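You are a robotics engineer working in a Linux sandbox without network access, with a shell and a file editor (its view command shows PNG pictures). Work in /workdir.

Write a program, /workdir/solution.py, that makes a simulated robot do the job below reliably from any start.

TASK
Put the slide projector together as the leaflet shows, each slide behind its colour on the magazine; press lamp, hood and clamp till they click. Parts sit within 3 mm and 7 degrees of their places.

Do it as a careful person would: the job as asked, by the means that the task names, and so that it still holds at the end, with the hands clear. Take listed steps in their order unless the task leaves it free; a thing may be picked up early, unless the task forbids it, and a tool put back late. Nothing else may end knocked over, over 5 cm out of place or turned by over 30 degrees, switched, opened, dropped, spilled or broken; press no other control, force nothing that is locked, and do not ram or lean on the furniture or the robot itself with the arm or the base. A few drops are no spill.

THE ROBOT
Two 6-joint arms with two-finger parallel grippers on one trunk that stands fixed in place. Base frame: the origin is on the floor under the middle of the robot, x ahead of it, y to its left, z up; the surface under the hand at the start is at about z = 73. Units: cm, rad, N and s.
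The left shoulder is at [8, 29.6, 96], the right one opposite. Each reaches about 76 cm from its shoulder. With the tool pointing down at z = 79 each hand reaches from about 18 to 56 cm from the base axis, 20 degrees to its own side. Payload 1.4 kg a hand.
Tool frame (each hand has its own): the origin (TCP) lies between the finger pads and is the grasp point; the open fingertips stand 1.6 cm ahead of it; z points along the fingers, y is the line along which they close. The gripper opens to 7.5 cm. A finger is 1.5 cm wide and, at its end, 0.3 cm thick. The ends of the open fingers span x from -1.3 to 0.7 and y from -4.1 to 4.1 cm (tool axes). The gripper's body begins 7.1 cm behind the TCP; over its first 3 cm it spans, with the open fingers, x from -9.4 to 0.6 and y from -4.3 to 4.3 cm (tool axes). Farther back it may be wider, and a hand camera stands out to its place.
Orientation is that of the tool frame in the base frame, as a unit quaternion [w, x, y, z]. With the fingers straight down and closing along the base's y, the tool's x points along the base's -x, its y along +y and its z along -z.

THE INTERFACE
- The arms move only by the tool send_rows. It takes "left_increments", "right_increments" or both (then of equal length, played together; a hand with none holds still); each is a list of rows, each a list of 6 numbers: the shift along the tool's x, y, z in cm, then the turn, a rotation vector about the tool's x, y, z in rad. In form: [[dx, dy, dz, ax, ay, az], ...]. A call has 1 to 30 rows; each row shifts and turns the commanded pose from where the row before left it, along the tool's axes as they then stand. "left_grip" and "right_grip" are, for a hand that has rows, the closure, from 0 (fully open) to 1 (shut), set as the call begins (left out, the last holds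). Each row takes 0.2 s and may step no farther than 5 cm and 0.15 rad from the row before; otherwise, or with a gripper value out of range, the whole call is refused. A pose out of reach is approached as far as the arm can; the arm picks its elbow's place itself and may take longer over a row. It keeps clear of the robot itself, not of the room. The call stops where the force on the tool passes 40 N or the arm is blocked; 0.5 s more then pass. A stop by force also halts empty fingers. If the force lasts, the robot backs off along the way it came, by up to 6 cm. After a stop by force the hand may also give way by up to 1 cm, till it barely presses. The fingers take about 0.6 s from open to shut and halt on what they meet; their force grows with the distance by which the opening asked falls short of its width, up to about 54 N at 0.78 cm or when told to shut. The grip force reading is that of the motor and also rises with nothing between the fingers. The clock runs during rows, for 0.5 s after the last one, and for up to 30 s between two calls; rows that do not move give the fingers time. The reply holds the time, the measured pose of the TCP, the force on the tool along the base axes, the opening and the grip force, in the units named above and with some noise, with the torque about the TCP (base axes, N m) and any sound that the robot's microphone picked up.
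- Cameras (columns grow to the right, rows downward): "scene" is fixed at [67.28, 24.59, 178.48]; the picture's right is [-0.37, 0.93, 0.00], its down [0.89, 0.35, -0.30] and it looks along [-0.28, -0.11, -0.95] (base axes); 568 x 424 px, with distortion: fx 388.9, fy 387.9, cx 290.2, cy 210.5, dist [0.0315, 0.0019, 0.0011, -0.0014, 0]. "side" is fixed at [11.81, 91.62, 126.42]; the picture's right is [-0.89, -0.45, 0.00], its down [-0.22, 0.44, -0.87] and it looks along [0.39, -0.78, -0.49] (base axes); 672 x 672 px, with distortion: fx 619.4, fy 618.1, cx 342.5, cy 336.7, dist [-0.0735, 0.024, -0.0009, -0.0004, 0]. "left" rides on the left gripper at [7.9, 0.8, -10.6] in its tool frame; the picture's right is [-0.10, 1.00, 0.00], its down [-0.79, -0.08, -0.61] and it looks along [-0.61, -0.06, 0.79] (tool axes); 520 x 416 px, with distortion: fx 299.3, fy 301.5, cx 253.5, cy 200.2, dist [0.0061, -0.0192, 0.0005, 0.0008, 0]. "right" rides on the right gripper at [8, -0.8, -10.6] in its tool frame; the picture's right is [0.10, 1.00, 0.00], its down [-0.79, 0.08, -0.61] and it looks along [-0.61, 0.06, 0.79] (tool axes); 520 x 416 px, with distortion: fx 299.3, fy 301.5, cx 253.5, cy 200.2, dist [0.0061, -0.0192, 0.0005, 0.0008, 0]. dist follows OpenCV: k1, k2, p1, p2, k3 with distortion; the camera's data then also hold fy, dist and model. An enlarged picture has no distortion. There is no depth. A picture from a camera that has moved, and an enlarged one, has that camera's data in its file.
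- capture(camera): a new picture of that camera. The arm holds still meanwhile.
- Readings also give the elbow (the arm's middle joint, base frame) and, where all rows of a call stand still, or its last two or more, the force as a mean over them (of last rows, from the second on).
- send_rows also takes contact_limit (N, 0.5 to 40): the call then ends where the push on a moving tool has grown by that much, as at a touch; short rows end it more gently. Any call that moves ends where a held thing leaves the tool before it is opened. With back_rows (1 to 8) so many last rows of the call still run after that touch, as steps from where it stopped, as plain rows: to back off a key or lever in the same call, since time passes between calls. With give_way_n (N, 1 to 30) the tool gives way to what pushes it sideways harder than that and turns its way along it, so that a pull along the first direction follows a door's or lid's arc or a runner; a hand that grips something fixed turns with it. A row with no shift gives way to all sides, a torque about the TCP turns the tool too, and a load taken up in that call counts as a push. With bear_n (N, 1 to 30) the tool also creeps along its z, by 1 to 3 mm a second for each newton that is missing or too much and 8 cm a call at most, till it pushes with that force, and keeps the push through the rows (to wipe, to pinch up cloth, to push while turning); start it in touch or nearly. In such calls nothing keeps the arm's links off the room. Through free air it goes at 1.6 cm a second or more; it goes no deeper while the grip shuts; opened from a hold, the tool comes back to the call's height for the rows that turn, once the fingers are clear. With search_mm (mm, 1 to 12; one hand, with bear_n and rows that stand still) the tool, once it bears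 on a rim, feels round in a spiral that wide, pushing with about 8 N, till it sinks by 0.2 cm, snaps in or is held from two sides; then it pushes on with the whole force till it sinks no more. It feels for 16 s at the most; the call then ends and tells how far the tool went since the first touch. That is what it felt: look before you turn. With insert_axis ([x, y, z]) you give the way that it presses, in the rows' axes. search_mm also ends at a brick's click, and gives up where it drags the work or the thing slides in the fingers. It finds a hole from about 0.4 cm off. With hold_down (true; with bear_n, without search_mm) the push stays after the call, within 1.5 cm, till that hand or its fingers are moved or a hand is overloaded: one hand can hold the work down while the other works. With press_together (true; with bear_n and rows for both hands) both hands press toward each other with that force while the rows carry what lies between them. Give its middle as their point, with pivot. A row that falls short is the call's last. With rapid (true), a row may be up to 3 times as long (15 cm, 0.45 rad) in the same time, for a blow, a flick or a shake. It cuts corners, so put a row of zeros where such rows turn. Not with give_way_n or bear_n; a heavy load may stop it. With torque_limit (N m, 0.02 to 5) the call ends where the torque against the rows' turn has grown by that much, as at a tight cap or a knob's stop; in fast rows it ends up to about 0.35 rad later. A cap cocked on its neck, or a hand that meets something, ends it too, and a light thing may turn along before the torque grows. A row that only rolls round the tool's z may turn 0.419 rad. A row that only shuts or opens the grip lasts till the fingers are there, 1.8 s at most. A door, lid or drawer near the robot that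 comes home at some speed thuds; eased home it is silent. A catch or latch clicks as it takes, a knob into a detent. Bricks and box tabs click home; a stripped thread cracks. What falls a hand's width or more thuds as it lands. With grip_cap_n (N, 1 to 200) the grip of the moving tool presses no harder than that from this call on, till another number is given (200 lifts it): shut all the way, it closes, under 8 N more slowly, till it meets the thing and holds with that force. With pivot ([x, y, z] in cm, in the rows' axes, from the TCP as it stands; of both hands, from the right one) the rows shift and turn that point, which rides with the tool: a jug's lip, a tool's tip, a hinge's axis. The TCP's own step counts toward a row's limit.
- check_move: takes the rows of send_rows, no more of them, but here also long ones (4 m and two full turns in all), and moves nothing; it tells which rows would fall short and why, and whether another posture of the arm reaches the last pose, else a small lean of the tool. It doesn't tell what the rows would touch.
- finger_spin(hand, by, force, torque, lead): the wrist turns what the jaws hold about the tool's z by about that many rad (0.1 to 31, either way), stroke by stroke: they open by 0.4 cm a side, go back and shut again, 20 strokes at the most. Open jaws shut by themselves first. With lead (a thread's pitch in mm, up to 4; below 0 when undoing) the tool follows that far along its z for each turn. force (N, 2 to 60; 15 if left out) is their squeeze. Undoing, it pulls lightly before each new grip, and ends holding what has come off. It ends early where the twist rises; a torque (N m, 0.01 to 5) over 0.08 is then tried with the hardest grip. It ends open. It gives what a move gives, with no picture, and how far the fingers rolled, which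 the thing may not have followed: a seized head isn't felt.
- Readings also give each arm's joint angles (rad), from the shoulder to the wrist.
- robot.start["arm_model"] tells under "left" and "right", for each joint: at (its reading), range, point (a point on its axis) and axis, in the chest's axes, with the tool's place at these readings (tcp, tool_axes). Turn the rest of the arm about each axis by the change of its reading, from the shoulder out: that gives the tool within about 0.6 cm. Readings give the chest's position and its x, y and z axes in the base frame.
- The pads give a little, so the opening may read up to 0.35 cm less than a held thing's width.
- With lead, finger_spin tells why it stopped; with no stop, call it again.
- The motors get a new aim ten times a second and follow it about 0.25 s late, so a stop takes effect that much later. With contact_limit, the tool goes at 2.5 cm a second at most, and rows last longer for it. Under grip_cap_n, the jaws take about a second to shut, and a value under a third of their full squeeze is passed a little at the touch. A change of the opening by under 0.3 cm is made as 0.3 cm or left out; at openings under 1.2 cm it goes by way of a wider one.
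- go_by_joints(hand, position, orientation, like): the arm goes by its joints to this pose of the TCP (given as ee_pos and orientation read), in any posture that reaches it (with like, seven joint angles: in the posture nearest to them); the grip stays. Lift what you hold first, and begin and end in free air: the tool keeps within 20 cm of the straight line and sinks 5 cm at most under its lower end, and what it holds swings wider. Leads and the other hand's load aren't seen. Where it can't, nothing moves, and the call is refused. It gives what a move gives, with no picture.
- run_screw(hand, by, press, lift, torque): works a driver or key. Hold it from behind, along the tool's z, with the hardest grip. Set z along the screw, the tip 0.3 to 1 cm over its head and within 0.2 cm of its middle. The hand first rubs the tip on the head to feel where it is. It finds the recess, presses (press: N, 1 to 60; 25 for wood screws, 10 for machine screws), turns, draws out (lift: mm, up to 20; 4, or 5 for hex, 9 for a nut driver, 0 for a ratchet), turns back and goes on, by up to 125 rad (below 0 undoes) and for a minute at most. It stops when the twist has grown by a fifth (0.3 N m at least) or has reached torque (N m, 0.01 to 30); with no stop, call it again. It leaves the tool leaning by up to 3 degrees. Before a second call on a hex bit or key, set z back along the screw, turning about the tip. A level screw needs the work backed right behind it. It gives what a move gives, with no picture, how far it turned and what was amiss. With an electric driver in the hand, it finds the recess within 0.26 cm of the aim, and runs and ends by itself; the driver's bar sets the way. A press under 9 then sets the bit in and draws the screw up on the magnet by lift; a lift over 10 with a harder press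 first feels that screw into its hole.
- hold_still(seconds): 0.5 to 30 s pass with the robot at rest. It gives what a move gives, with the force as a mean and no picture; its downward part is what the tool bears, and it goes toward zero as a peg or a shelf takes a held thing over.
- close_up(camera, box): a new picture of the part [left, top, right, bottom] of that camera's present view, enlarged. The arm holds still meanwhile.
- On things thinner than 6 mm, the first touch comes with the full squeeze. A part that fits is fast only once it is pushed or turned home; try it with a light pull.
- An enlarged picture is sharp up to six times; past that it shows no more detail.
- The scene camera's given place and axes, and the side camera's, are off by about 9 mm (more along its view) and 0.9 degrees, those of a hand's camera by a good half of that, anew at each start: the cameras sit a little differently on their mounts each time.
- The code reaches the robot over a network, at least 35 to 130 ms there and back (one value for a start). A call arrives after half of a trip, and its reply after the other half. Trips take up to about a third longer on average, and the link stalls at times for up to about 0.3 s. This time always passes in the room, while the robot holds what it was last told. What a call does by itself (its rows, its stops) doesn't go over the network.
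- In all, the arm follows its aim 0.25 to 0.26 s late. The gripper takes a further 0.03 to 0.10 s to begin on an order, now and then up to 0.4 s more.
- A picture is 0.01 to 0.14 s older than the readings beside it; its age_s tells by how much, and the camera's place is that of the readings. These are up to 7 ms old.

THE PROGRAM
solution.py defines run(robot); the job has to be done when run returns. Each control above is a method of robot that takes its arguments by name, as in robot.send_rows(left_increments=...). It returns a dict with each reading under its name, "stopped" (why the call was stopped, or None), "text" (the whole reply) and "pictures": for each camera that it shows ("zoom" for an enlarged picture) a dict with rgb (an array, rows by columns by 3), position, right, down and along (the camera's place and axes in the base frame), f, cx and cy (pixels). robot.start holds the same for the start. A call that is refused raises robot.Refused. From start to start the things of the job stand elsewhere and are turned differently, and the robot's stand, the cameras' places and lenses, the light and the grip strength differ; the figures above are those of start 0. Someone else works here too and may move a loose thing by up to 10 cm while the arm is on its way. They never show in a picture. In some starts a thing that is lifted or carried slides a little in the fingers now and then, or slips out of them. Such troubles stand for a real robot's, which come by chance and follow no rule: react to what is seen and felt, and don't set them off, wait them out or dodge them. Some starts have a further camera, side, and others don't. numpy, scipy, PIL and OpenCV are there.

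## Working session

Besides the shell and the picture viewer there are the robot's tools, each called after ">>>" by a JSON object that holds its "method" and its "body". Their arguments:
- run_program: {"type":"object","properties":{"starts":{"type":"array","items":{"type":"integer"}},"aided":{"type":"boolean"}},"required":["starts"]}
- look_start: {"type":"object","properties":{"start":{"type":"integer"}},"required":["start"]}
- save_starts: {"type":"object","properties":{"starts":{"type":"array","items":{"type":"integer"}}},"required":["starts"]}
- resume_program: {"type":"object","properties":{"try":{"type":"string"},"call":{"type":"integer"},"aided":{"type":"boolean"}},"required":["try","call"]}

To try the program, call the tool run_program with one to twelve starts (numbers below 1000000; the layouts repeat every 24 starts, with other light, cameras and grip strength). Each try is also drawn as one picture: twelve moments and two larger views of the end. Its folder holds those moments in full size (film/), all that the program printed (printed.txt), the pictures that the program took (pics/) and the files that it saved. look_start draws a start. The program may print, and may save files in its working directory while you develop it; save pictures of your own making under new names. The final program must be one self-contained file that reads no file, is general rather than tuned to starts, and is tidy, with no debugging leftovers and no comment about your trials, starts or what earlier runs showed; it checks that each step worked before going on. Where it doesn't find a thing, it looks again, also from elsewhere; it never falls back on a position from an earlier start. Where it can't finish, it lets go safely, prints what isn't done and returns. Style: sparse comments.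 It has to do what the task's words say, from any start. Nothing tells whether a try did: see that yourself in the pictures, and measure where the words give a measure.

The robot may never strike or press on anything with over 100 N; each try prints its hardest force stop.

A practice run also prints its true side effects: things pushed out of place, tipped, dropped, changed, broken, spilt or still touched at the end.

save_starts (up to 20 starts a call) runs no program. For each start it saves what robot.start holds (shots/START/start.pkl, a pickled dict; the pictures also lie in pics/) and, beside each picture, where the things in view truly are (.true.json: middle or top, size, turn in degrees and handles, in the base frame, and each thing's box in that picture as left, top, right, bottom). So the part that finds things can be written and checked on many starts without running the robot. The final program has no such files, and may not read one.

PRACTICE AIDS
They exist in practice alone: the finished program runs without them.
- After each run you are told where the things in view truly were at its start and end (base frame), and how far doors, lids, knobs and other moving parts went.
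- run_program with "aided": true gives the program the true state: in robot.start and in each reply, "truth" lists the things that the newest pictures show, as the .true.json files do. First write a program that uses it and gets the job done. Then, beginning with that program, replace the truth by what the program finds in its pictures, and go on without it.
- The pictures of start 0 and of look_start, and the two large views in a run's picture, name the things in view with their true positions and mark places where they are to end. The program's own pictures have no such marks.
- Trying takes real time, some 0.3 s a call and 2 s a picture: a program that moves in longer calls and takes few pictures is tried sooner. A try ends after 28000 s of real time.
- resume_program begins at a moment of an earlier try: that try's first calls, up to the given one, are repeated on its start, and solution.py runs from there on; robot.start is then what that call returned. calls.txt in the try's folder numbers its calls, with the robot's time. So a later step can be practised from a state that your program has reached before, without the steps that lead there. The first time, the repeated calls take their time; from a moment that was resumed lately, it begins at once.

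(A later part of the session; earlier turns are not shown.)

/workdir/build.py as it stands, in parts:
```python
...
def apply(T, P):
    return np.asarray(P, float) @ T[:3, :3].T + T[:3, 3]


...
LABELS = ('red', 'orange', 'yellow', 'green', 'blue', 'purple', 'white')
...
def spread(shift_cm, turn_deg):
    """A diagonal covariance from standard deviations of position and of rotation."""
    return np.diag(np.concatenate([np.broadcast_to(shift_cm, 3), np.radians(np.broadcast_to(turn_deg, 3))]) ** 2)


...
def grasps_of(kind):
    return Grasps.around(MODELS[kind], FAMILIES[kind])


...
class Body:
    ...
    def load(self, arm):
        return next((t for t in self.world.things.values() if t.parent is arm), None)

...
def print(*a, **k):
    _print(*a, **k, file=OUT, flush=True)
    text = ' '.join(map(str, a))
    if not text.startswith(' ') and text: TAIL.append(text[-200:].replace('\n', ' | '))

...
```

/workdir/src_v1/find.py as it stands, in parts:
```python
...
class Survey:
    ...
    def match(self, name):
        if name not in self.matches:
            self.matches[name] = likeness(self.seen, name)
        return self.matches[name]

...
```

```bash
cd /workdir && sed -n 1,175p src/plan.py
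```

```text
DOWN = np.diag([-1.0, 1, -1])


def hand_points():
    """Points on the hand: place at zero opening, the side of the finger they move with, and the room they need."""
    out = []
    for z in [*np.arange(1.55, -3, -0.38), *np.arange(-3.5, -7, -0.9)]:
        back, thick = np.interp(-z, [-1.55, 5.3], [-0.6, -9.4]), np.interp(-z, [-1.55, 1.1, 5.3], [0.3, 0.8, 2.4])
        for x in np.linspace(0.7, back, int((0.7 - back) / (0.4 if z > -3 else 1.0)) + 2):
            room = 0.13 + 0.06 * max(-z, 0)
            out += [(x, s * y, z, s, room) for s in SIGNS for y in (max(-0.03 * z, 0), thick)]
    out += [(x, y, z, 0, 0.7) for x in np.linspace(-9.4, 0.7, 6) for y in np.linspace(-4.3, 4.3, 6) for z in (-7.1, -9)]
    out += [(x - 4.4, y, z, 0, 0.9) for z, r in ((-11, 3.2), (-13.5, 3.2), (-16, 4), (-18.5, 4.2), (-21, 4.2), (-25, 4)) for x, y in circle(r, n=10)]
    out += [(x, 0, -12.4, 0, 1.2) for x in (0, 2, 4, 6)] + [(-9.3, y, -11, 0, 0.7) for y in (-1.6, 1.6)]
    out += [(8.7 + x, y, -12.1 + z, 0, 0.6) for x, z in circle(1.5, n=4) for y in (-1.8, 0, 1.8)]
    out = np.array(out)
    out = out[bunched(out[:, :3] + np.outer(out[:, 3], 9 * EY))]
    return out[:, :3], out[:, 3], out[:, 4]


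HAND, FINGER_SIDE, ROOM = hand_points()
PAD = (FINGER_SIDE != 0) & (np.abs(HAND[:, 1]) < 0.06) & (HAND[:, 2] > -1.5)
HULL = HAND[ConvexHull(HAND).vertices]
TIPS = np.array([(x, y, 1.5) for x in (-0.3, 0.5) for y in (-0.1, 0.1)])
TIGHT, SWAY = 0.5 * ROOM - 0.05, 0.02 * np.maximum(-HAND[:, 2], 0)


def hand_at(opening):
    return HAND + np.outer(FINGER_SIDE * opening / 2, EY)


def clearance(T, points, room, scene, limit=0.3):
    """For each pose, the least distance from the table and from the things that its points keep beyond their room; exact up to limit."""
    T, fill = np.float32(T).reshape(-1, 4, 4), np.minimum(np.arange(-(-len(points) // BUNCH) * BUNCH), len(points) - 1).reshape(-1, BUNCH)
    points, room = np.float32(points)[fill], np.broadcast_to(np.float32(room), len(points))[fill]
    middle = (points.min(1) + points.max(1)) / 2
    size = (np.linalg.norm(points - middle[:, None], axis=2) + room).max(1) + limit
    centres, least = middle @ T[:, :3, :3].transpose(0, 2, 1) + T[:, None, :3, 3], np.full(len(T), limit, np.float32)
    i, j = np.nonzero(centres[..., 2] < TOP + size)
    np.minimum.at(least, i, ((points[j] @ T[i, 2, :3, None])[..., 0] + T[i, 2, 3:] - TOP - room[j]).min(1))
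    i, j = np.nonzero((centres[..., 2] < TOP + 14 + size) & (least > -1)[:, None])
    low, high = (centres[i, j] - size[j, None]).T.copy(), (centres[i, j] + size[j, None]).T.copy()
    for model, pose in scene:
        corners = apply(pose, model.corners)
        k = np.flatnonzero(np.all([(high[n] > corners[:, n].min()) & (low[n] < corners[:, n].max()) for n in range(3)], 0))
        if len(k):
            gaps = model.distance(apply(inv(pose), centres[i[k], j[k]]))
            k = k[(gaps < size[j[k]] + 0.1) & (least[i[k]] > -0.1)]
            local = np.float32(inv(pose)) @ T[i[k]]
            P = points[j[k]] @ local[:, :3, :3].transpose(0, 2, 1) + local[:, None, :3, 3]
            np.minimum.at(least, i[k], (model.distance(P) - room[j[k]]).min(1))
    return least


def raised(T, way):
    out = T.copy()
    out[..., :3, 3] += way
    return out


def leaning(yaw, tilt=0.0):
    """Fingers pointing down, then leant toward a heading, with the camera behind them."""
    return rot(EZ, yaw) @ rot(EY, -tilt) @ DOWN


def heading(arm, point):
    x, y = (point - arm.kin.base)[:2]
    return np.arctan2(y, x)


def reach_to(arm, point):
    return np.linalg.norm((point - arm.kin.base)[..., :2], axis=-1)


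def on_tips(point, yaws, tilts, rolls):
    """Tool poses whose shut fingertips rest on a point."""
    turns = [leaning(yaw, tilt) @ rot(EZ, roll) for yaw, tilt, roll in product(yaws, np.radians(tilts), np.radians(rolls))]
    return np.array([frame(R, point - R @ np.average(TIPS, 0, np.exp(-TIPS @ R[2] / 0.1))) for R in turns])


def way_out(T):
    """The direction in which open fingers leave a part: between straight up and straight back."""
    y, z = T[..., :3, 1], T[..., :3, 2]
    return unit(EZ - y * y[..., 2:] - z)


class Grasps:
    """The ways of holding one kind of part: tool poses in the part's frame, with width and cost."""

    def __init__(self, poses, widths, costs):
        self.poses, self.widths, self.costs = map(np.array, (poses, widths, costs))

    @classmethod
    def around(cls, model, families):
        """Each family is a closing axis, a width, points on the part, spots on the pads that meet them, and a cost."""
        poses, widths, costs = [], [], []
        for axis, width, anchors, spots, cost in families:
            first = np.cross(axis, EZ if abs(axis[2]) < 0.5 else EX)
            zs = [rot(axis, a) @ first for a in np.radians(np.arange(0, 360, 7.5))]
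            R = np.array([np.column_stack([np.cross(s * axis, z), s * axis, z]) for z in zs for s in SIGNS])
            for x, z, least, dearer in spots:
                T = np.array([frame(r, anchor - r @ [x, 0, z]) for anchor in anchors for r in R])
                gaps = model.distance(hand_at(width + 0.3) @ T[:, :3, :3].transpose(0, 2, 1) + T[:, None, :3, 3])
                touch = np.minimum(*[(gaps[:, PAD & (FINGER_SIDE == s)] < 0.28).sum(1) for s in SIGNS])
                good = ((gaps - np.where(FINGER_SIDE, 0.05, ROOM)).min(1) > 0) & (touch >= least)
                lever = np.linalg.norm(np.cross(T[:, :3, 3] + z * T[:, :3, 2] - model.centre, axis)[:, :2], axis=1)
                poses.append(T[good])
                widths.append(np.full(good.sum(), width))
                costs.append((cost + dearer + 2.0 / np.maximum(touch, 1) + 0.04 * lever)[good])
        return cls(*map(np.concatenate, (poses, widths, costs)))


FULL, TIP = [(-0.2, 0.75, 5, 0)], [(0.05, 1.1, 3, 0.4)]


def plate_grasps(thickness, inset, edge_cost, bite=0.15):
    ring = [(0, y, z) for y in (-inset, 0, inset) for z in (-inset, 0, inset) if y or z]
    along, spots = (-1.6, -0.8, 0, 0.8, 1.6), FULL + TIP + [(x, 1.55 - bite, 1, 0.6) for x in (0.7 - bite, bite - 0.6)]
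    return [(EX, thickness, ring, FULL, 0), (EY, 5.0, [(0, 0, v) for v in along], spots, edge_cost), (EZ, 5.0, [(0, v, 0) for v in along], spots, edge_cost)]


def spins(axis, count):
    return [turn(axis, 2 * np.pi * k / count) for k in range(count)]


FAMILIES = {
    'lamp': [(EY, 2.2, [(0, 0, z) for z in (2.6, 3.2, 3.8, 4.5)], FULL + TIP, 0), (EZ, 6.0, [(0, 0, 3.0)], FULL + TIP, 1.0)],
    'mirror': plate_grasps(0.6, 1.6, 0.6), 'filter': plate_grasps(0.4, 1.6, 0.6), 'condenser': plate_grasps(0.78, 2.0, 0),
    **{c: plate_grasps(0.3, 1.65, 1.5, 0.07) for c in LABELS},
    'hood': [(EY, 2.9, [(x, 0, z) for x in (-4.1, -3, -1.8, -0.5, 1, 2.2) for z in (7.7, 8.05)], FULL + TIP, 0),
             (EZ, 6.8, [(s * 5.7, t * 2.8, 3.4) for s in SIGNS for t in SIGNS], FULL, 0.5), (EX, 0.25, [(-6.475, y, 1.2) for y in (-1.2, 1.2)], FULL, 1),
             (EY, 0.25, [(x, s * 3.565, 1.2) for x in (-3, 0, 3) for s in SIGNS], FULL, 0.5)],
    'lens': [(EY, 3.82, [(x, 0, 0) for x in (-1.6, -1, -0.5, 0, 0.4)], FULL + TIP, 0), (EY, 4.36, [(2.7, 0, 0)], FULL + TIP, 0.7),
             (EY, 4.3, [(3.3, 0, 0), (-3.2, 0, 0)], FULL + TIP, 1.5)],
    'clamp': [(EY, 5.26, [(x, 0, z) for x in (-0.6, 0, 0.6) for z in (0.9, 1.6, 2.3, 3.0)], FULL, 0),
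              *[(EY, 0.68, [(x, s * 2.29, z) for x in (-0.6, 0.6) for z in (0.9, 1.7)], FULL + TIP, 1) for s in SIGNS],
              (EZ, 0.63, [(x, y, 3.365) for x in (-0.6, 0.6) for y in (-1, 0, 1)], FULL + TIP, 1),
              (EZ, 3.68, [(x, s * 2.29, 1.84) for x in (-0.5, 0.5) for s in SIGNS], FULL, 1),
              (EX, 2.4, [(0, y, 3.1) for y in (-2.15, 0, 2.15)], FULL + TIP, 0.5)],
    'magazine': [(EY, 5.67, [(x, 0, 1.7) for x in (-4, -2, 0, 2, 4)], FULL, 0), (EX, 0.32, [(-5.5, y, 1.8) for y in (-0.6, 0.6)], FULL, 1.5),
                 (EY, 5.67, [(x, 0, 0.9) for x in (0, 2, 4)], FULL, 0.5), (EZ, 2.6, [(x, s * 2.0, 1.3) for x in (0.75, 3.75) for s in SIGNS], FULL, 0.5),
                 *[(EY, 0.9, [(x, s * 2.38, 1.6) for x in (-2.25, -0.75, 0.75, 2.25)], FULL, 0.7) for s in SIGNS]],
    'projector': [(EX, 0.8, [(GATE_X, AXIS_Y + y, 8.7) for y in (-2.4, -1.2, 0, 1.2, 2.4)], FULL, 0),
                  (EY, 6.4, [(GATE_X, AXIS_Y, 6.2)], FULL, 1.5), (EY, 6.4, [(GATE_X, AXIS_Y, 8.2)], FULL, 2.0)]}
SQUARE = [a @ b for a in spins(EX, 4) for b in spins(EZ, 2)]
ALIKE = {'lamp': spins(EZ, 36), 'lens': spins(EX, 36), 'mirror': spins(EX, 4), 'filter': SQUARE, 'condenser': SQUARE, 'clamp': spins(EZ, 2),
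         'hood': [np.eye(4)], 'magazine': [np.eye(4)], **{c: [a @ b for a in spins(EX, 2) for b in spins(EZ, 2)] for c in LABELS}}
ROUND = {'lamp': EZ, 'lens': EX}
STANDS = {'lamp': [turn(EY, np.pi / 2)], 'lens': [np.eye(4)], 'hood': spins(EY, 4), 'magazine': spins(EY, 4)[::3],
          'condenser': [*spins(EX, 4), *spins(EY, 4)[1::2]], 'clamp': spins(EY, 4), **{c: spins(EY, 4)[1::2] for c in ('mirror', 'filter', *LABELS)}}
HOLDERS = [(tray, (x, HOLDER_Y, BOARD + 2.5), half, 1.9) for tray, slots in (('optics tray', OPTICS_HOLDERS), ('slide tray', SLIDE_HOLDERS)) for x, half in slots]
HOLDERS += [('projector', (x, AXIS_Y, AXIS_Z), half, 2.5) for x, half in SLOTS.values()]
PICK_GAP, DROP_GAP, BACK_OFF, REGRASP = 0.45, 0.28, 5.0, 2.5


@lru_cache(None)
def grasps_of(kind):
    return Grasps.around(MODELS[kind], FAMILIES[kind])


def ease(arm, T, lift):
    """The cost of working at tool poses: infinite out of reach, least upright and well within it."""
    q, spare, free = arm.solve(T)
    cost = np.full(len(T), np.inf)
    k = np.flatnonzero((spare > 0.5) & (free > 0.06))
    for way in (lift * EZ, BACK_OFF * way_out(T[k])) if len(k) else ():
        _, more_spare, more_free = arm.solve(raised(T[k], way))
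        spare[k], free[k] = np.minimum(spare[k], more_spare + 0.3), np.minimum(free[k], more_free + 0.02)
    tips = T[:, :2, 3:] + T[:, :2, :3] @ np.array([arm.kin.wrist, (10, 0, -12), (0, 0, 1.5)]).T - arm.kin.base[:2, None]
    k = (spare > 0.5) & (free > 0.06) & (tips[:, 0, 0] > 8) & (np.linalg.norm(tips, axis=1) > [15, 13, 16]).all(1)
    cost[k] = (np.maximum(1.2 - spare / 3, 0) ** 2 + np.maximum(1 - free / 0.25, 0) ** 2 + 2.0 * (1 + T[:, 2, 2]) ** 2 + 0.5 * (1 + T[:, 2, 2]))[k]
    return cost
```

```bash
cd /workdir && sed -n 312,392p runs/057_start232/trace.txt | sed 's/  */ /g' | cut -c1-210
```

```text
 @227 l projector 0.53/815/c0 d=0.11,0.1; *filter 0.62/98/c0 d=0.05,0.3
 @228 r projector 0.59/630/c0 d=0.01,0.0; optics tr 0.66/116/c0 d=0.01,0.0; *filter 0.76/168/c1 d=0.03,0.3
 in_seat True [0.05 0.01 0.1 ] [-2.76 4.02 6.29]
 == hood (call 228, t=501.1)
 in_seat False [28.84 2.25 11.68] [-31.96 15.24 0.79]
 plan_pick L g=631 w=2.90 cost=8.13 skew=48 tilts 61>60 2.0s
 approach (call 228)
 plan_pick L g=631 w=2.90 cost=8.13 skew=48 tilts 61>60 1.9s
 #229 t=509.1 l n=14 [65.59, 33.52, 88.79] F[3.0, 0.6, 0.4] op=7.46/0.1 
 #230 t=511.9 l n=10 [53.24, 37.26, 91.38] F[3.4, 0.6, -0.2] op=7.46/0.1 
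 @231 l optics tr 0.85/126/c0 d=0.10,0.2; *hood 0.82/685/c1 d=0.05,0.1
 plan_pick L g=631 w=2.90 cost=7.63 skew=48 tilts 61>60 2.0s
 close_on (call 231)
 #232 t=517.3 l n=10 [65.63, 33.52, 89.04] F[2.0, 0.7, 0.2] op=7.46/0.1 
 #233 t=521.3 l n=17 [65.97, 32.69, 85.22] F[4.7, 1.2, 0.3] op=7.46/0.0 
 @234 l slide tra 0.63/66/c0 d=0.13,0.1; *hood 0.71/398/c1 d=0.11,0.2
 #235 t=526.7 l n=21 [66.7, 31.26, 83.01] F[-0.3, -0.3, 0.0] op=7.46/0.1 
 #236 t=530.1 l n=14 [66.59, 31.29, 82.65] F[0.9, -0.3, -0.3] op=7.46/0.0 
 #237 t=534.0 l n=2 [67.09, 31.3, 83.68] F[5.5, 2.0, 1.8] op=0.0/8.4 
 #238 t=535.5 l n=2 [66.73, 31.26, 83.18] F[-1.0, -0.2, 0.1] op=7.49/0.1 
the fingers did not close on the hood
 #239 t=536.4 l n=1 [66.66, 31.21, 83.16] F[-1.4, -0.9, 0.0] op=7.49/0.0 
 #240 t=538.6 l n=7 [65.58, 33.63, 87.07] F[-4.9, -1.6, 0.2] op=7.49/0.1 
 #241 t=543.8 l n=22 [15.19, 59.81, 101.25] F[0.9, 0.0, -0.5] op=7.49/0.1 
 #242 t=548.3 r n=19 [14.43, -59.75, 101.32] F[-0.8, 1.4, -0.6] op=7.49/0.1 
 stock @251
 *slide tra 0.74/507/c0 d=0.01,0.0
 *optics tr 0.78/478/c0 d=0.01,0.0
 *projector 0.56/900/c0 d=0.01,0.0
found hood[66.1 32.6 77.5] missing []
 in_seat False [29.78 2.76 9.39] [-32.48 16.29 0.28]
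 plan_pick L g=631 w=2.90 cost=7.83 skew=48 tilts 60>60 1.1s
 approach (call 251)
 plan_pick L g=274 w=2.90 cost=9.14 skew=36 tilts 68>67 1.9s
 #252 t=565.6 l n=21 [62.3, 39.53, 89.28] F[3.5, 1.7, -0.9] op=7.49/0.1 
 #253 t=568.7 l n=12 [53.36, 34.12, 90.87] F[2.6, -0.3, 0.3] op=7.49/0.0 
 @254 l optics tr 0.87/160/c0 d=0.08,0.1; *hood 0.82/653/c1 d=0.32,0.4
 plan_pick L g=630 w=2.90 cost=9.38 skew=36 tilts 68>67 1.8s
 close_on (call 254)
 #255 t=574.1 l n=12 [65.85, 33.82, 89.57] F[-3.3, -2.1, 0.4] op=7.49/0.0 
 #256 t=578.4 l n=18 [67.06, 32.97, 85.1] F[-2.4, -0.6, 0.1] op=7.49/0.2 
 @257 l slide tra 0.68/69/c0 d=0.14,0.1; *hood 0.72/362/c0 d=0.08,0.3
 #258 t=583.9 l n=21 [67.26, 31.65, 82.01] F[0.8, 0.5, -1.2] op=7.49/0.6 
 #259 t=587.4 l n=14 [67.46, 31.59, 82.37] F[1.4, -0.1, -1.0] op=7.49/0.0 
 #260 t=591.3 l n=2 [67.77, 31.44, 83.47] F[-0.8, -0.8, 1.3] op=0.0/24.3 
 #261 t=592.8 l n=2 [67.46, 31.49, 82.47] F[0.5, -0.2, -0.8] op=7.5/0.0 
the fingers did not close on the hood
 #262 t=593.6 l n=1 [67.43, 31.27, 82.34] F[-3.0, -0.2, 0.5] op=7.5/0.0 
 #263 t=596.3 l n=10 [65.74, 33.75, 89.06] F[-1.0, -0.9, -0.8] op=7.5/0.0 
 #264 t=601.4 l n=22 [15.19, 59.79, 101.03] F[0.9, 1.0, 0.8] op=7.5/0.1 
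 stock @273
 *slide tra 0.74/517/c0 d=0.01,0.0
 *optics tr 0.77/476/c0 d=0.01,0.0
 *projector 0.56/900/c0 d=0.00,0.0
found hood[66.8 33.2 77.5] missing []
 in_seat False [30.71 2.8 10.3 ] [-33.16 17.19 0.22]
 plan_pick L g=561 w=2.90 cost=6.14 skew=36 tilts 60>60 1.2s
 approach (call 273)
 plan_pick L g=561 w=2.90 cost=6.14 skew=36 tilts 60>60 1.2s
 #274 t=617.7 l n=22 [66.3, 35.35, 88.3] F[-1.0, -0.2, -0.7] op=7.5/0.0 
 #275 t=620.6 l n=11 [54.02, 34.76, 90.93] F[1.9, 1.0, 0.6] op=7.5/0.0 
 @276 l optics tr 0.87/140/c0 d=0.10,0.1; *hood 0.81/684/c1 d=0.31,0.5
 plan_pick L g=561 w=2.90 cost=5.62 skew=36 tilts 59>60 1.1s
 close_on (call 276)
 #277 t=625.2 l n=11 [66.05, 35.03, 87.15] F[0.0, -1.0, 0.1] op=7.5/0.0 
 #278 t=629.0 l n=16 [66.74, 34.3, 84.94] F[0.6, 0.2, -0.3] op=7.5/0.0 
 @279 l optics tr 0.83/62/c0 d=0.10,0.1; *hood 0.77/472/c1 d=0.09,0.3
 #280 t=634.4 l n=21 [67.48, 33.05, 82.57] F[-0.9, 0.5, 0.1] op=7.5/0.1 
 #281 t=637.2 l n=2 [67.88, 32.99, 83.5] F[-0.3, -0.6, 0.0] op=2.93/26.4 
 #282 t=639.1 l n=6 [67.64, 32.82, 85.11] F[-3.3, -2.6, -1.0] op=2.93/26.8 
 #283 t=641.4 l n=8 [65.78, 32.67, 93.38] F[-1.1, -0.4, -1.8] op=2.93/26.4 
 @284 l *hood 0.53/226/c13 d=1.79,4.7
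 plan_place L g=0 w=2.93 cost=0.84 skew=0 tilts 0>61 0.0s
 set_in (call 284)
 #285 t=645.6 l n=15 [52.94, 7.5, 93.0] F[1.7, -0.2, -1.2] op=2.93/26.8 
 post_witness (call 285)
 #286 t=650.6 r n=20 [30.21, -12.12, 104.22] F[-0.6, -0.4, -0.1] op=7.49/0.0 
 witness ok
 @287 l *hood 0.57/221/c1 d=0.02,0.4
 @288 r projector 0.61/666/c0 d=0.08,0.1; optics tr 0.67/164/c1 d=0.07,0.1; *hood 0.76/700/c20 d=0.36,2.7
 #289 t=652.6 l n=2 [52.58, 7.32, 93.53] F[-2.3, -0.1, -2.0] op=2.93/26.1 
```

```bash
cd /workdir && sed -n 175,250p src/plan.py; grep -n "def hood" -A16 src/models.py
```

```text
class Station:
    """Like poses of a part at one place, with the cost of each grasp there, by arm, in the best of them."""

    def __init__(self, kind, poses, gaps=PICK_GAP, extra=0.0, holder=None, stops=(1.0,), skews=0.0):
        self.model, self.poses, self.holder, self.stops = MODELS[kind], np.array(poses), holder, stops
        self.gaps, self.extra, self.skews = [np.broadcast_to(x, len(poses)) for x in (gaps, extra, skews)]

    def estimate(self, arms, grasps):
        """Costs by arm, pose and grasp, with nothing in the way but the table."""
        T = (self.poses[:, None] @ grasps.poses).reshape(-1, 4, 4)
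        cost, k = np.full((len(arms), len(T)), np.inf), np.flatnonzero(T[:, 2, 2] < -0.3)
        k = k[(T[k, 2, :3] @ HULL.T).min(1) + T[k, 2, 3] > TOP - 0.15]
        cost[:, k] = [ease(arm, T[k], max(self.stops[0] + 1, 3)) for arm in arms] if len(k) else 0
        return cost.reshape(len(arms), len(self.poses), -1) + self.extra[:, None]

    def rate(self, arms, scene, grasps, itself=(), first_room=ROOM):
        """Costs among the things; the first grasp, if it is the present hold, may be granted less room."""
        T = (self.poses[:, None] @ grasps.poses).reshape(-1, 4, 4)
        opening = np.minimum(grasps.widths + 2 * self.gaps[:, None], 7.5).ravel()
        cost, shut = self.estimate(arms, grasps).reshape(len(arms), -1), np.tile(grasps.widths, len(self.poses))
        first = (np.arange(len(T)) % len(grasps.poses) == 0) & (first_room is not ROOM)
        groups = lambda widths: [(width, room, np.flatnonzero(which & (widths == width) & np.isfinite(cost).any(0)))
                                 for which, room in ((first, first_room), (~first, ROOM)) for width in np.unique(widths[which])]
        for width, room, k in groups(shut):
            cost[:, k[clearance(raised(T[k], 0.2 * EZ), hand_at(width), room - 0.03, scene) <= 0]] = np.inf
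        for width, room, k in groups(opening):
            least = NEAR
            for back, up in ((0, 0.2), (1.2, 0), (2.8, 0), (BACK_OFF, 0), (0, 2.5)):
                least = np.minimum(least, clearance(raised(T[k], back * way_out(T[k]) + up * EZ), hand_at(width), room, [*scene, *itself * (up < 1)]))
                cost[:, k[least <= 0]] = np.inf
                k, least = k[least > 0], least[least > 0]
            cost[:, k] += 0.8 * np.maximum(1 - np.minimum(least, clearance(raised(T[k], 0.2 * EZ), hand_at(width), room + SWAY, scene)) / 0.3, 0)
        cost = cost.reshape(len(arms), len(self.poses), -1)
        self.grasps, self.cost, self.best = grasps, cost.min(1), cost.argmin(1)
        return self

    def tool(self, a, g):
        k = self.best[a, g]
        return self.poses[k] @ self.grasps.poses[g], min(self.grasps.widths[g] + 2 * self.gaps[k], 7.5)


def lying(thing):
    """The pose of a thing; a round one is spun so that its y axis is level."""
    T, axis = thing.pose, ROUND.get(thing.kind)
    level = np.cross(EZ, T[:3, :3] @ axis) if axis is not None else np.zeros(3)
    return T @ frame(Rot.align_vectors([axis, unit(level) @ T[:3, :3]], [axis, EY])[0].as_matrix()) if np.linalg.norm(level) > 0.3 else T


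def twists(kind):
    return [turn(ROUND[kind], a) for a in np.radians([0, 25, -25, 180, 155, 205])] if kind in ROUND else [np.eye(4)]


def swung(thing, angle):
    """The poses of a thing turned on the spot: about its middle and, if it is round, about either end."""
    ends = [s * 0.7 * thing.model.radius * thing.pose[:3, :3] @ ROUND[thing.kind] for s in SIGNS if thing.kind in ROUND]
    return [shift(P) @ turn(EZ, angle) @ shift(-P) @ lying(thing) @ S for P in thing.centre + [np.zeros(3), *ends] for S in twists(thing.kind)]


def start_station(thing, rough):
    """Where a part is taken; if rough, also with the fingers barely open, or askew so that they turn it as they close."""
    poses = [lying(thing) @ S for S in (ALIKE[thing.kind] if thing.kind in ROUND else [np.eye(4)])]
    slopes = [2.5 * T[2, 1] ** 2 * (thing.kind in ROUND) for T in poses]
    ways = [(T, room, slope + extra, 0) for T, slope in zip(poses, slopes) for room, extra in [(PICK_GAP, 0), (0.24, 1)][:1 + rough]]
    if rough and thing.parent is None:
        ways += [(T, 0.5 + 3 * a, 1.5 + 4 * a * a, s * a) for a in np.radians([12, 24, 36, 48]) for s in SIGNS for T in swung(thing, s * a)]
    poses, gaps, extra, skews = zip(*ways)
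    return Station(thing.kind, poses, gaps, extra, skews=skews)


def resting(model, R, P):
    return frame(R, P - [*(R @ model.centre)[:2], (model.points @ R[2]).min()])


def inside(world, P):
81:def hood_model():
82-    vents = [box(x - 0.114, x + 0.114, s * 3.69, s * 3.7, 2.32, 5.33, 'dark') for s in SIGNS for x in -5.12 + 0.702 * np.arange(9)]
83-    walls = [box(*span, 0, 6.8, 'cream') for s in SIGNS for span in ((-6.6, 6.6, s * 3.44, s * 3.69), (s * 6.35, s * 6.6, -3.44, 3.44))]
84-    roof = [box(-6.35, 6.35, -3.44, 3.44, *layer) for layer in ((6.55, 6.6, 'unknown'), (6.6, 6.8, 'cream', 'none'))]
85-    handle = rounded(-4.72, 2.86, -1.45, 1.45, 6.8, 8.56, 0.17, 0.17, 'dark', foot=False)
86-    return Model([*walls, *roof, handle, disc(1.89, 6.34, 'glass', 0, (0, 3.3), 0.27), *vents])
87-
88-
89-def lamp_model():
90-    return Model([lathe([(0, 0.63), (0.15, 0.8), (1.69, 0.8)], 'brass'),
91-                  lathe([(1.69, 0.82), (2.08, 1.1), (5.02, 1.1)], 'bulb', edges='outline'),
92-                  lathe([(5.02, 1.09), (5.34, 1.09), (5.66, 0.92), (6.0, 0.66)], 'dark', edges='outline'), disc(1.092, 5.02, 'dark')])
93-
94-
95-def clamp_model():
96-    legs = [bevelled(-1.2, 1.2, s * 1.95, s * 2.63, 3.05, 0, 0.3, (0.18, 0.18, 0.2, 0), 'scarlet') for s in SIGNS]
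97-    return Model([rounded(-1.2, 1.2, -2.63, 2.63, 3.05, 3.68, 0.04, 0.12, 'scarlet', foot=False), *legs])
```

```bash
cd /workdir && cat > t81.py <<'E'
# skewed grasps in logged runs and how they ended
import glob,re,sys
exec(open('lib.py').read())
rows=[]
for f in sorted(glob.glob('runs/0[45]*/trace.txt')):
    if int(f[5:8])<41: continue
    L=open(f).read().split('\n'); name=None; last=None
    for i,l in enumerate(L):
        m=re.match(r'\s*== (.*) \(call',l)
        if m: name=m.group(1)
        m=re.match(r'\s*plan_pick (\w) g=(\d+) w=([\d.]+) cost=([\d.]+) skew=(-?\d+) tilts (\d+)',l)
        if m: last=m.groups()
        if l.strip().startswith('close_on') and last and name:
            res='ok'
            for k in L[i+1:i+25]:
                if 'plan_place' in k: break
                if k.startswith('the '): res=k[4:30]; break
            rows.append((name,f[5:-10],)+last+(res,)); last=None
from collections import Counter
c=Counter()
for r in rows:
    kind=r[0].split()[0]; kind='slide' if kind in LABELS else kind
    c[kind,abs(int(r[6])),r[8]=='ok']+=1
for kind in sorted({k[0] for k in c}):
    print(kind,{s:(c[kind,s,True],c[kind,s,False]) for s in (0,12,24,36,48)})
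G=grasps_of('hood')
for r in rows:
    if r[0]=='hood' and (abs(int(r[6]))>=24 or r[8]!='ok'):
        T=G.poses[int(r[3])]
        print(r[1:],np.round(apply(T,[-0.2,0,.75]),1) if int(r[1][:3])>=48 else '',np.round(T[:3,2],1))
E
export OMP_NUM_THREADS=1 OPENBLAS_NUM_THREADS=1; python t81.py
```

```text
clamp {0: (163, 7), 12: (1, 0), 24: (0, 2), 36: (0, 0), 48: (0, 0)}
condenser {0: (184, 9), 12: (0, 0), 24: (0, 0), 36: (0, 0), 48: (0, 0)}
filter {0: (88, 0), 12: (1, 0), 24: (0, 0), 36: (0, 0), 48: (0, 0)}
hood {0: (116, 17), 12: (8, 0), 24: (2, 0), 36: (8, 2), 48: (0, 6)}
lamp {0: (196, 4), 12: (0, 0), 24: (0, 0), 36: (0, 0), 48: (0, 0)}
lens {0: (87, 5), 12: (0, 0), 24: (1, 0), 36: (0, 0), 48: (0, 0)}
magazine {0: (101, 7), 12: (1, 0), 24: (0, 0), 36: (0, 0), 48: (0, 0)}
mirror {0: (89, 1), 12: (0, 0), 24: (0, 0), 36: (0, 0), 48: (0, 0)}
slide {0: (625, 6), 12: (1, 1), 24: (1, 5), 36: (1, 1), 48: (1, 2)}
('047_start1016', 'L', '221', '2.90', '3.19', '0', '15', 'hood slipped out of the fi')  [-0.3  0.  -1. ]
('047_start1042', 'L', '13', '2.90', '1.30', '0', '42', 'fingers did not close on t')  [ 0.6  0.  -0.8]
('047_start1042', 'L', '52', '2.90', '0.84', '0', '42', 'fingers did not close on t')  [ 0.6  0.  -0.8]
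('047_start1042', 'L', '91', '2.90', '0.99', '0', '42', 'fingers did not close on t')  [ 0.6  0.  -0.8]
('047_start1042', 'L', '128', '2.90', '1.01', '0', '48', 'fingers did not close on t')  [ 0.7  0.  -0.7]
('047_start1042', 'L', '167', '2.90', '1.01', '0', '48', 'fingers did not close on t')  [ 0.7  0.  -0.7]
('047_start1042', 'L', '206', '2.90', '1.02', '0', '48', 'fingers did not close on t')  [ 0.7  0.  -0.7]
('047_start1042', 'L', '47', '2.90', '2.27', '0', '67', 'fingers did not close on t')  [ 0.9  0.  -0.4]
('047_start1042', 'L', '13', '2.90', '2.28', '0', '42', 'fingers did not close on t')  [ 0.6  0.  -0.8]
('047_start1042', 'L', '52', '2.90', '2.30', '0', '42', 'fingers did not close on t')  [ 0.6  0.  -0.8]
('047_start1042', 'L', '7', '2.90', '2.30', '0', '67', 'fingers did not close on t')  [ 0.9  0.  -0.4]
('047_start1042', 'L', '86', '2.90', '2.33', '0', '67', 'fingers did not close on t')  [ 0.9  0.  -0.4]
('047_start1042', 'L', '91', '2.90', '2.43', '0', '42', 'fingers did not close on t')  [ 0.6  0.  -0.8]
('047_start1042', 'L', '128', '2.90', '2.51', '0', '48', 'fingers did not close on t')  [ 0.7  0.  -0.7]
('047_start1042', 'L', '167', '2.90', '2.51', '0', '48', 'fingers did not close on t')  [ 0.7  0.  -0.7]
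('048_start0', 'L', '492', '2.90', '3.43', '24', '45', 'ok') [-0.6  0.   8.5] [ 0.7  0.  -0.7]
('049_start184', 'L', '631', '2.90', '7.67', '48', '62', 'fingers did not close on t') [2.  0.  8.4] [ 0.9  0.  -0.5]
('049_start184', 'L', '631', '2.90', '9.42', '48', '61', 'fingers did not close on t') [2.  0.  8.4] [ 0.9  0.  -0.5]
('049_start184', 'L', '561', '2.90', '5.77', '36', '59', 'ok') [0.8 0.  8.4] [ 0.9  0.  -0.5]
('049_start186', 'L', '561', '2.90', '8.18', '-48', '60', 'fingers did not close on t') [0.8 0.  8.4] [ 0.9  0.  -0.5]
('049_start186', 'L', '490', '2.90', '7.72', '-36', '60', 'ok') [-0.7  0.   8.4] [ 0.9  0.  -0.5]
('050_start188', 'L', '654', '2.90', '0.63', '0', '38', 'hood slipped out of the fi') [2.2 0.  8.5] [-0.6  0.  -0.8]
('050_start191', 'L', '517', '2.90', '5.16', '36', '60', 'ok') [-0.3  0.   8.4] [-0.9  0.  -0.5]
('051_start12', 'L', '1004', '0.25', '12.10', '24', '67', 'ok') [ 0.  -3.6  1.2] [0.7 0.  0.7]
('053_start208', 'L', '631', '2.90', '7.66', '48', '61', 'fingers did not close on t') [2.  0.  8.4] [ 0.9  0.  -0.5]
('053_start208', 'L', '561', '2.90', '6.34', '36', '59', 'ok') [0.8 0.  8.4] [ 0.9  0.  -0.5]
('053_start215', 'L', '153', '2.90', '5.14', '36', '60', 'ok') [-0.5  0.   8. ] [-0.9  0.  -0.5]
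('054_start23', 'L', '517', '2.90', '5.15', '36', '60', 'ok') [-0.3  0.   8.4] [-0.9  0.  -0.5]
('055_start226', 'L', '17', '2.90', '0.18', '0', '22', 'hood slipped out of the fi') [-4.1  0.   8. ] [ 0.4  0.  -0.9]
('057_start232', 'L', '631', '2.90', '7.63', '48', '61', 'fingers did not close on t') [2.  0.  8.4] [ 0.9  0.  -0.5]
('057_start232', 'L', '630', '2.90', '9.38', '36', '68', 'fingers did not close on t') [2.  0.  8.4] [ 0.9  0.  -0.4]
('057_start232', 'L', '561', '2.90', '5.62', '36', '59', 'ok') [0.8 0.  8.4] [ 0.9  0.  -0.5]
('057_start234', 'L', '561', '2.90', '8.23', '-48', '60', 'fingers did not close on t') [0.8 0.  8.4] [ 0.9  0.  -0.5]
('057_start234', 'L', '630', '2.90', '7.58', '-36', '67', 'fingers did not close on t') [2.  0.  8.4] [ 0.9  0.  -0.4]
('057_start234', 'L', '490', '2.90', '6.52', '-36', '60', 'ok') [-0.7  0.   8.4] [ 0.9  0.  -0.5]
```

```bash
cd /workdir && cat > sheet2.py <<'E'
# sheet2.py RUN n0 n1 cols width: hand-camera pictures with numbers in a range -> v/a.png
import sys,cv2,glob,json,numpy as np
run,n0,n1,cols,w=sys.argv[1],*map(int,sys.argv[2:6]); ims=[]
for f in sorted(glob.glob(f'runs/{run}/pics/*_zoom.png'),key=lambda f:int(f.split('/')[-1].split('_')[0])):
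    n=int(f.split('/')[-1].split('_')[0]); j=json.load(open(f[:-3]+'json'))
    pos=j.get('position') or j['camera']['position']
    if n0<=n<=n1 and pos[2]<120:
        ims.append(cv2.putText(cv2.resize(cv2.imread(f),(w,w*4//5),interpolation=cv2.INTER_AREA),str(n),(3,14),0,.5,(0,255,255)))
print(len(ims)); ims+=[ims[0]*0]*(-len(ims)%cols); cv2.imwrite('v/a.png',np.vstack([np.hstack(ims[k:k+cols]) for k in range(0,len(ims),cols)]))
E
python sheet2.py 056_start237 270 560 6 240
```

```text
51
```

View /workdir/v/a.png

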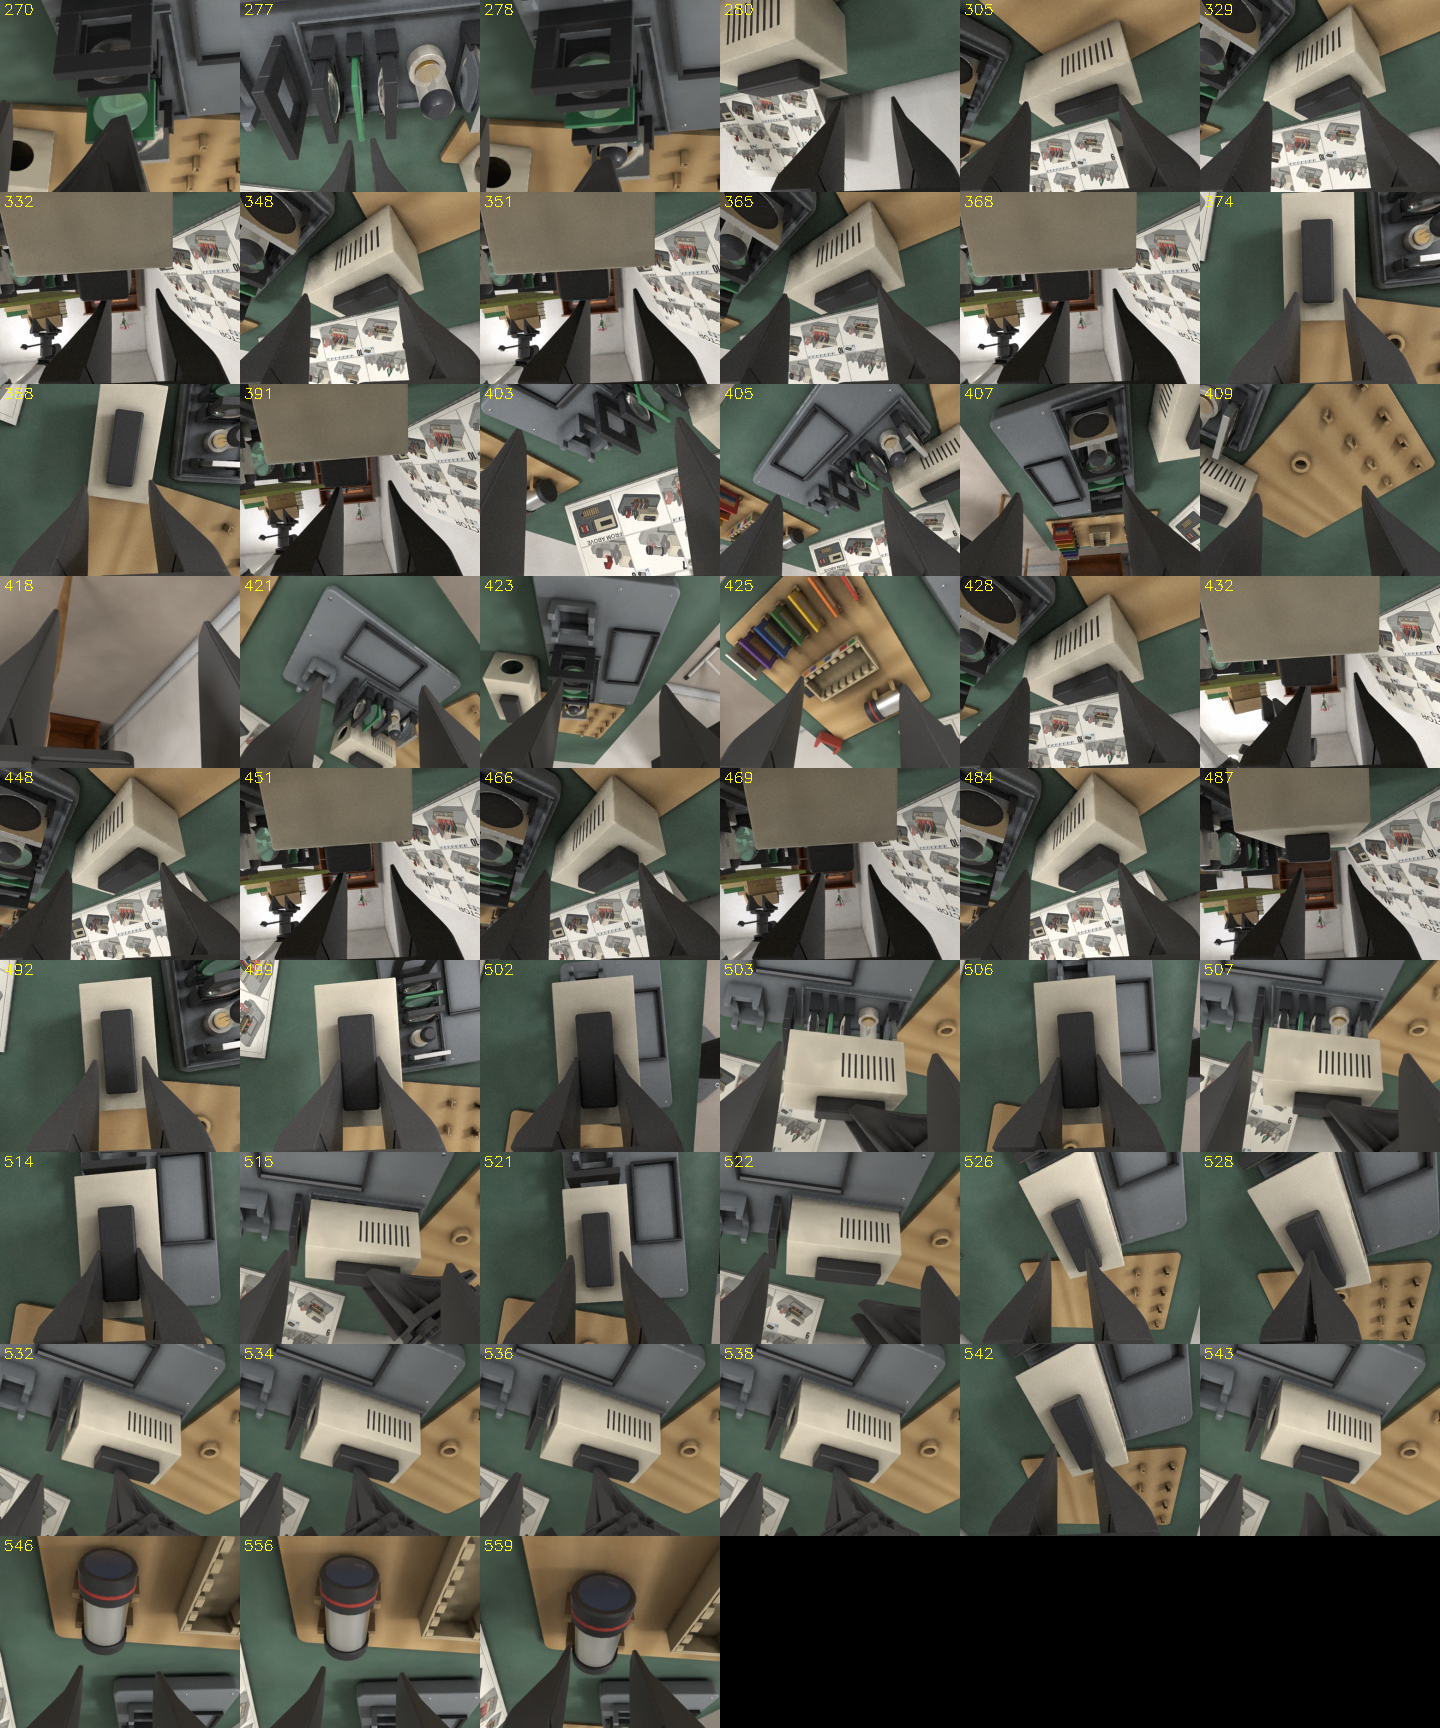

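```bash
cd /workdir; cat runs/056_start237/pics/332_zoom.json; echo; python - <<'E'
import json,numpy as np
for n in (332,351,368,374,388,391,432,451,469,487,492,499):
    j=json.load(open(f'runs/056_start237/pics/{n}_zoom.json'))
    print(n,np.round(j['position'],1),np.round(j['along'],2),np.round(j['down'],2))
E
sed -n 275,345p runs/056_start237/calls.txt | grep -v close_up | tr '\n' ';'
```

```text
{"position": [59.41, 28.21, 82.05], "right": [0.999, 0.0452, 0.0039], "down": [-0.0148, 0.2428, 0.9699], "along": [0.0429, -0.969, 0.2432], "f": 369.1, "cx": 288.2, "cy": 252.0, "age_s": 0.039}
332 [59.4 28.2 82. ] [ 0.04 -0.97  0.24] [-0.01  0.24  0.97]
351 [59.3 28.2 82.1] [ 0.05 -0.97  0.23] [-0.01  0.23  0.97]
368 [59.3 28.2 81.9] [ 0.05 -0.97  0.24] [-0.01  0.24  0.97]
374 [58.7 18.7 99.6] [-0.01  0.03 -1.  ] [-0.05  1.    0.03]
388 [ 59.7  17.6 101.7] [-0.06  0.14 -0.99] [-0.21  0.97  0.15]
391 [59.2 28.9 82.3] [ 0.03 -0.97  0.25] [-0.03  0.25  0.97]
432 [59.4 27.9 81.8] [ 0.04 -0.97  0.26] [-0.02  0.26  0.97]
451 [59.1 29.  82.2] [ 0.03 -0.97  0.24] [-0.02  0.24  0.97]
469 [58.8 29.1 82.1] [ 0.04 -0.97  0.24] [-0.02  0.24  0.97]
487 [58.8 29.  84.3] [ 0.03 -0.99  0.11] [-0.01  0.11  0.99]
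492 [58.8 16.1 99.6] [-0.01  0.01 -1.  ] [0.01 1.   0.01]
499 [ 56.7  15.4 108. ] [-0.01  0.01 -1.  ] [0.01 1.   0.01]
275 564.3 s send_rows;276 567.1 s send_rows;277 571.9 s send_rows;278 571.9 s capture;285 585.9 s send_rows;286 589.8 s send_rows;288 593.7 s send_rows;289 597.7 s send_rows;291 602.8 s send_rows;292 606.2 s send_rows;293 607.4 s send_rows;294 609.4 s send_rows;295 615.2 s send_rows;296 615.2 s capture;303 627.5 s send_rows;304 631.2 s send_rows;306 635.1 s send_rows;307 639.1 s send_rows;309 640.4 s send_rows;310 642.4 s send_rows;311 648.0 s send_rows;312 648.0 s capture;319 662.3 s send_rows;320 665.4 s send_rows;322 671.3 s send_rows;323 675.3 s send_rows;325 676.7 s send_rows;326 678.6 s send_rows;327 685.1 s send_rows;328 689.1 s send_rows;330 694.7 s send_rows;331 698.0 s send_rows;332 699.2 s send_rows;333 701.2 s send_rows;334 706.2 s send_rows;335 706.4 s capture;342 720.6 s send_rows;344 727.5 s send_rows;345 731.7 s send_rows;
```

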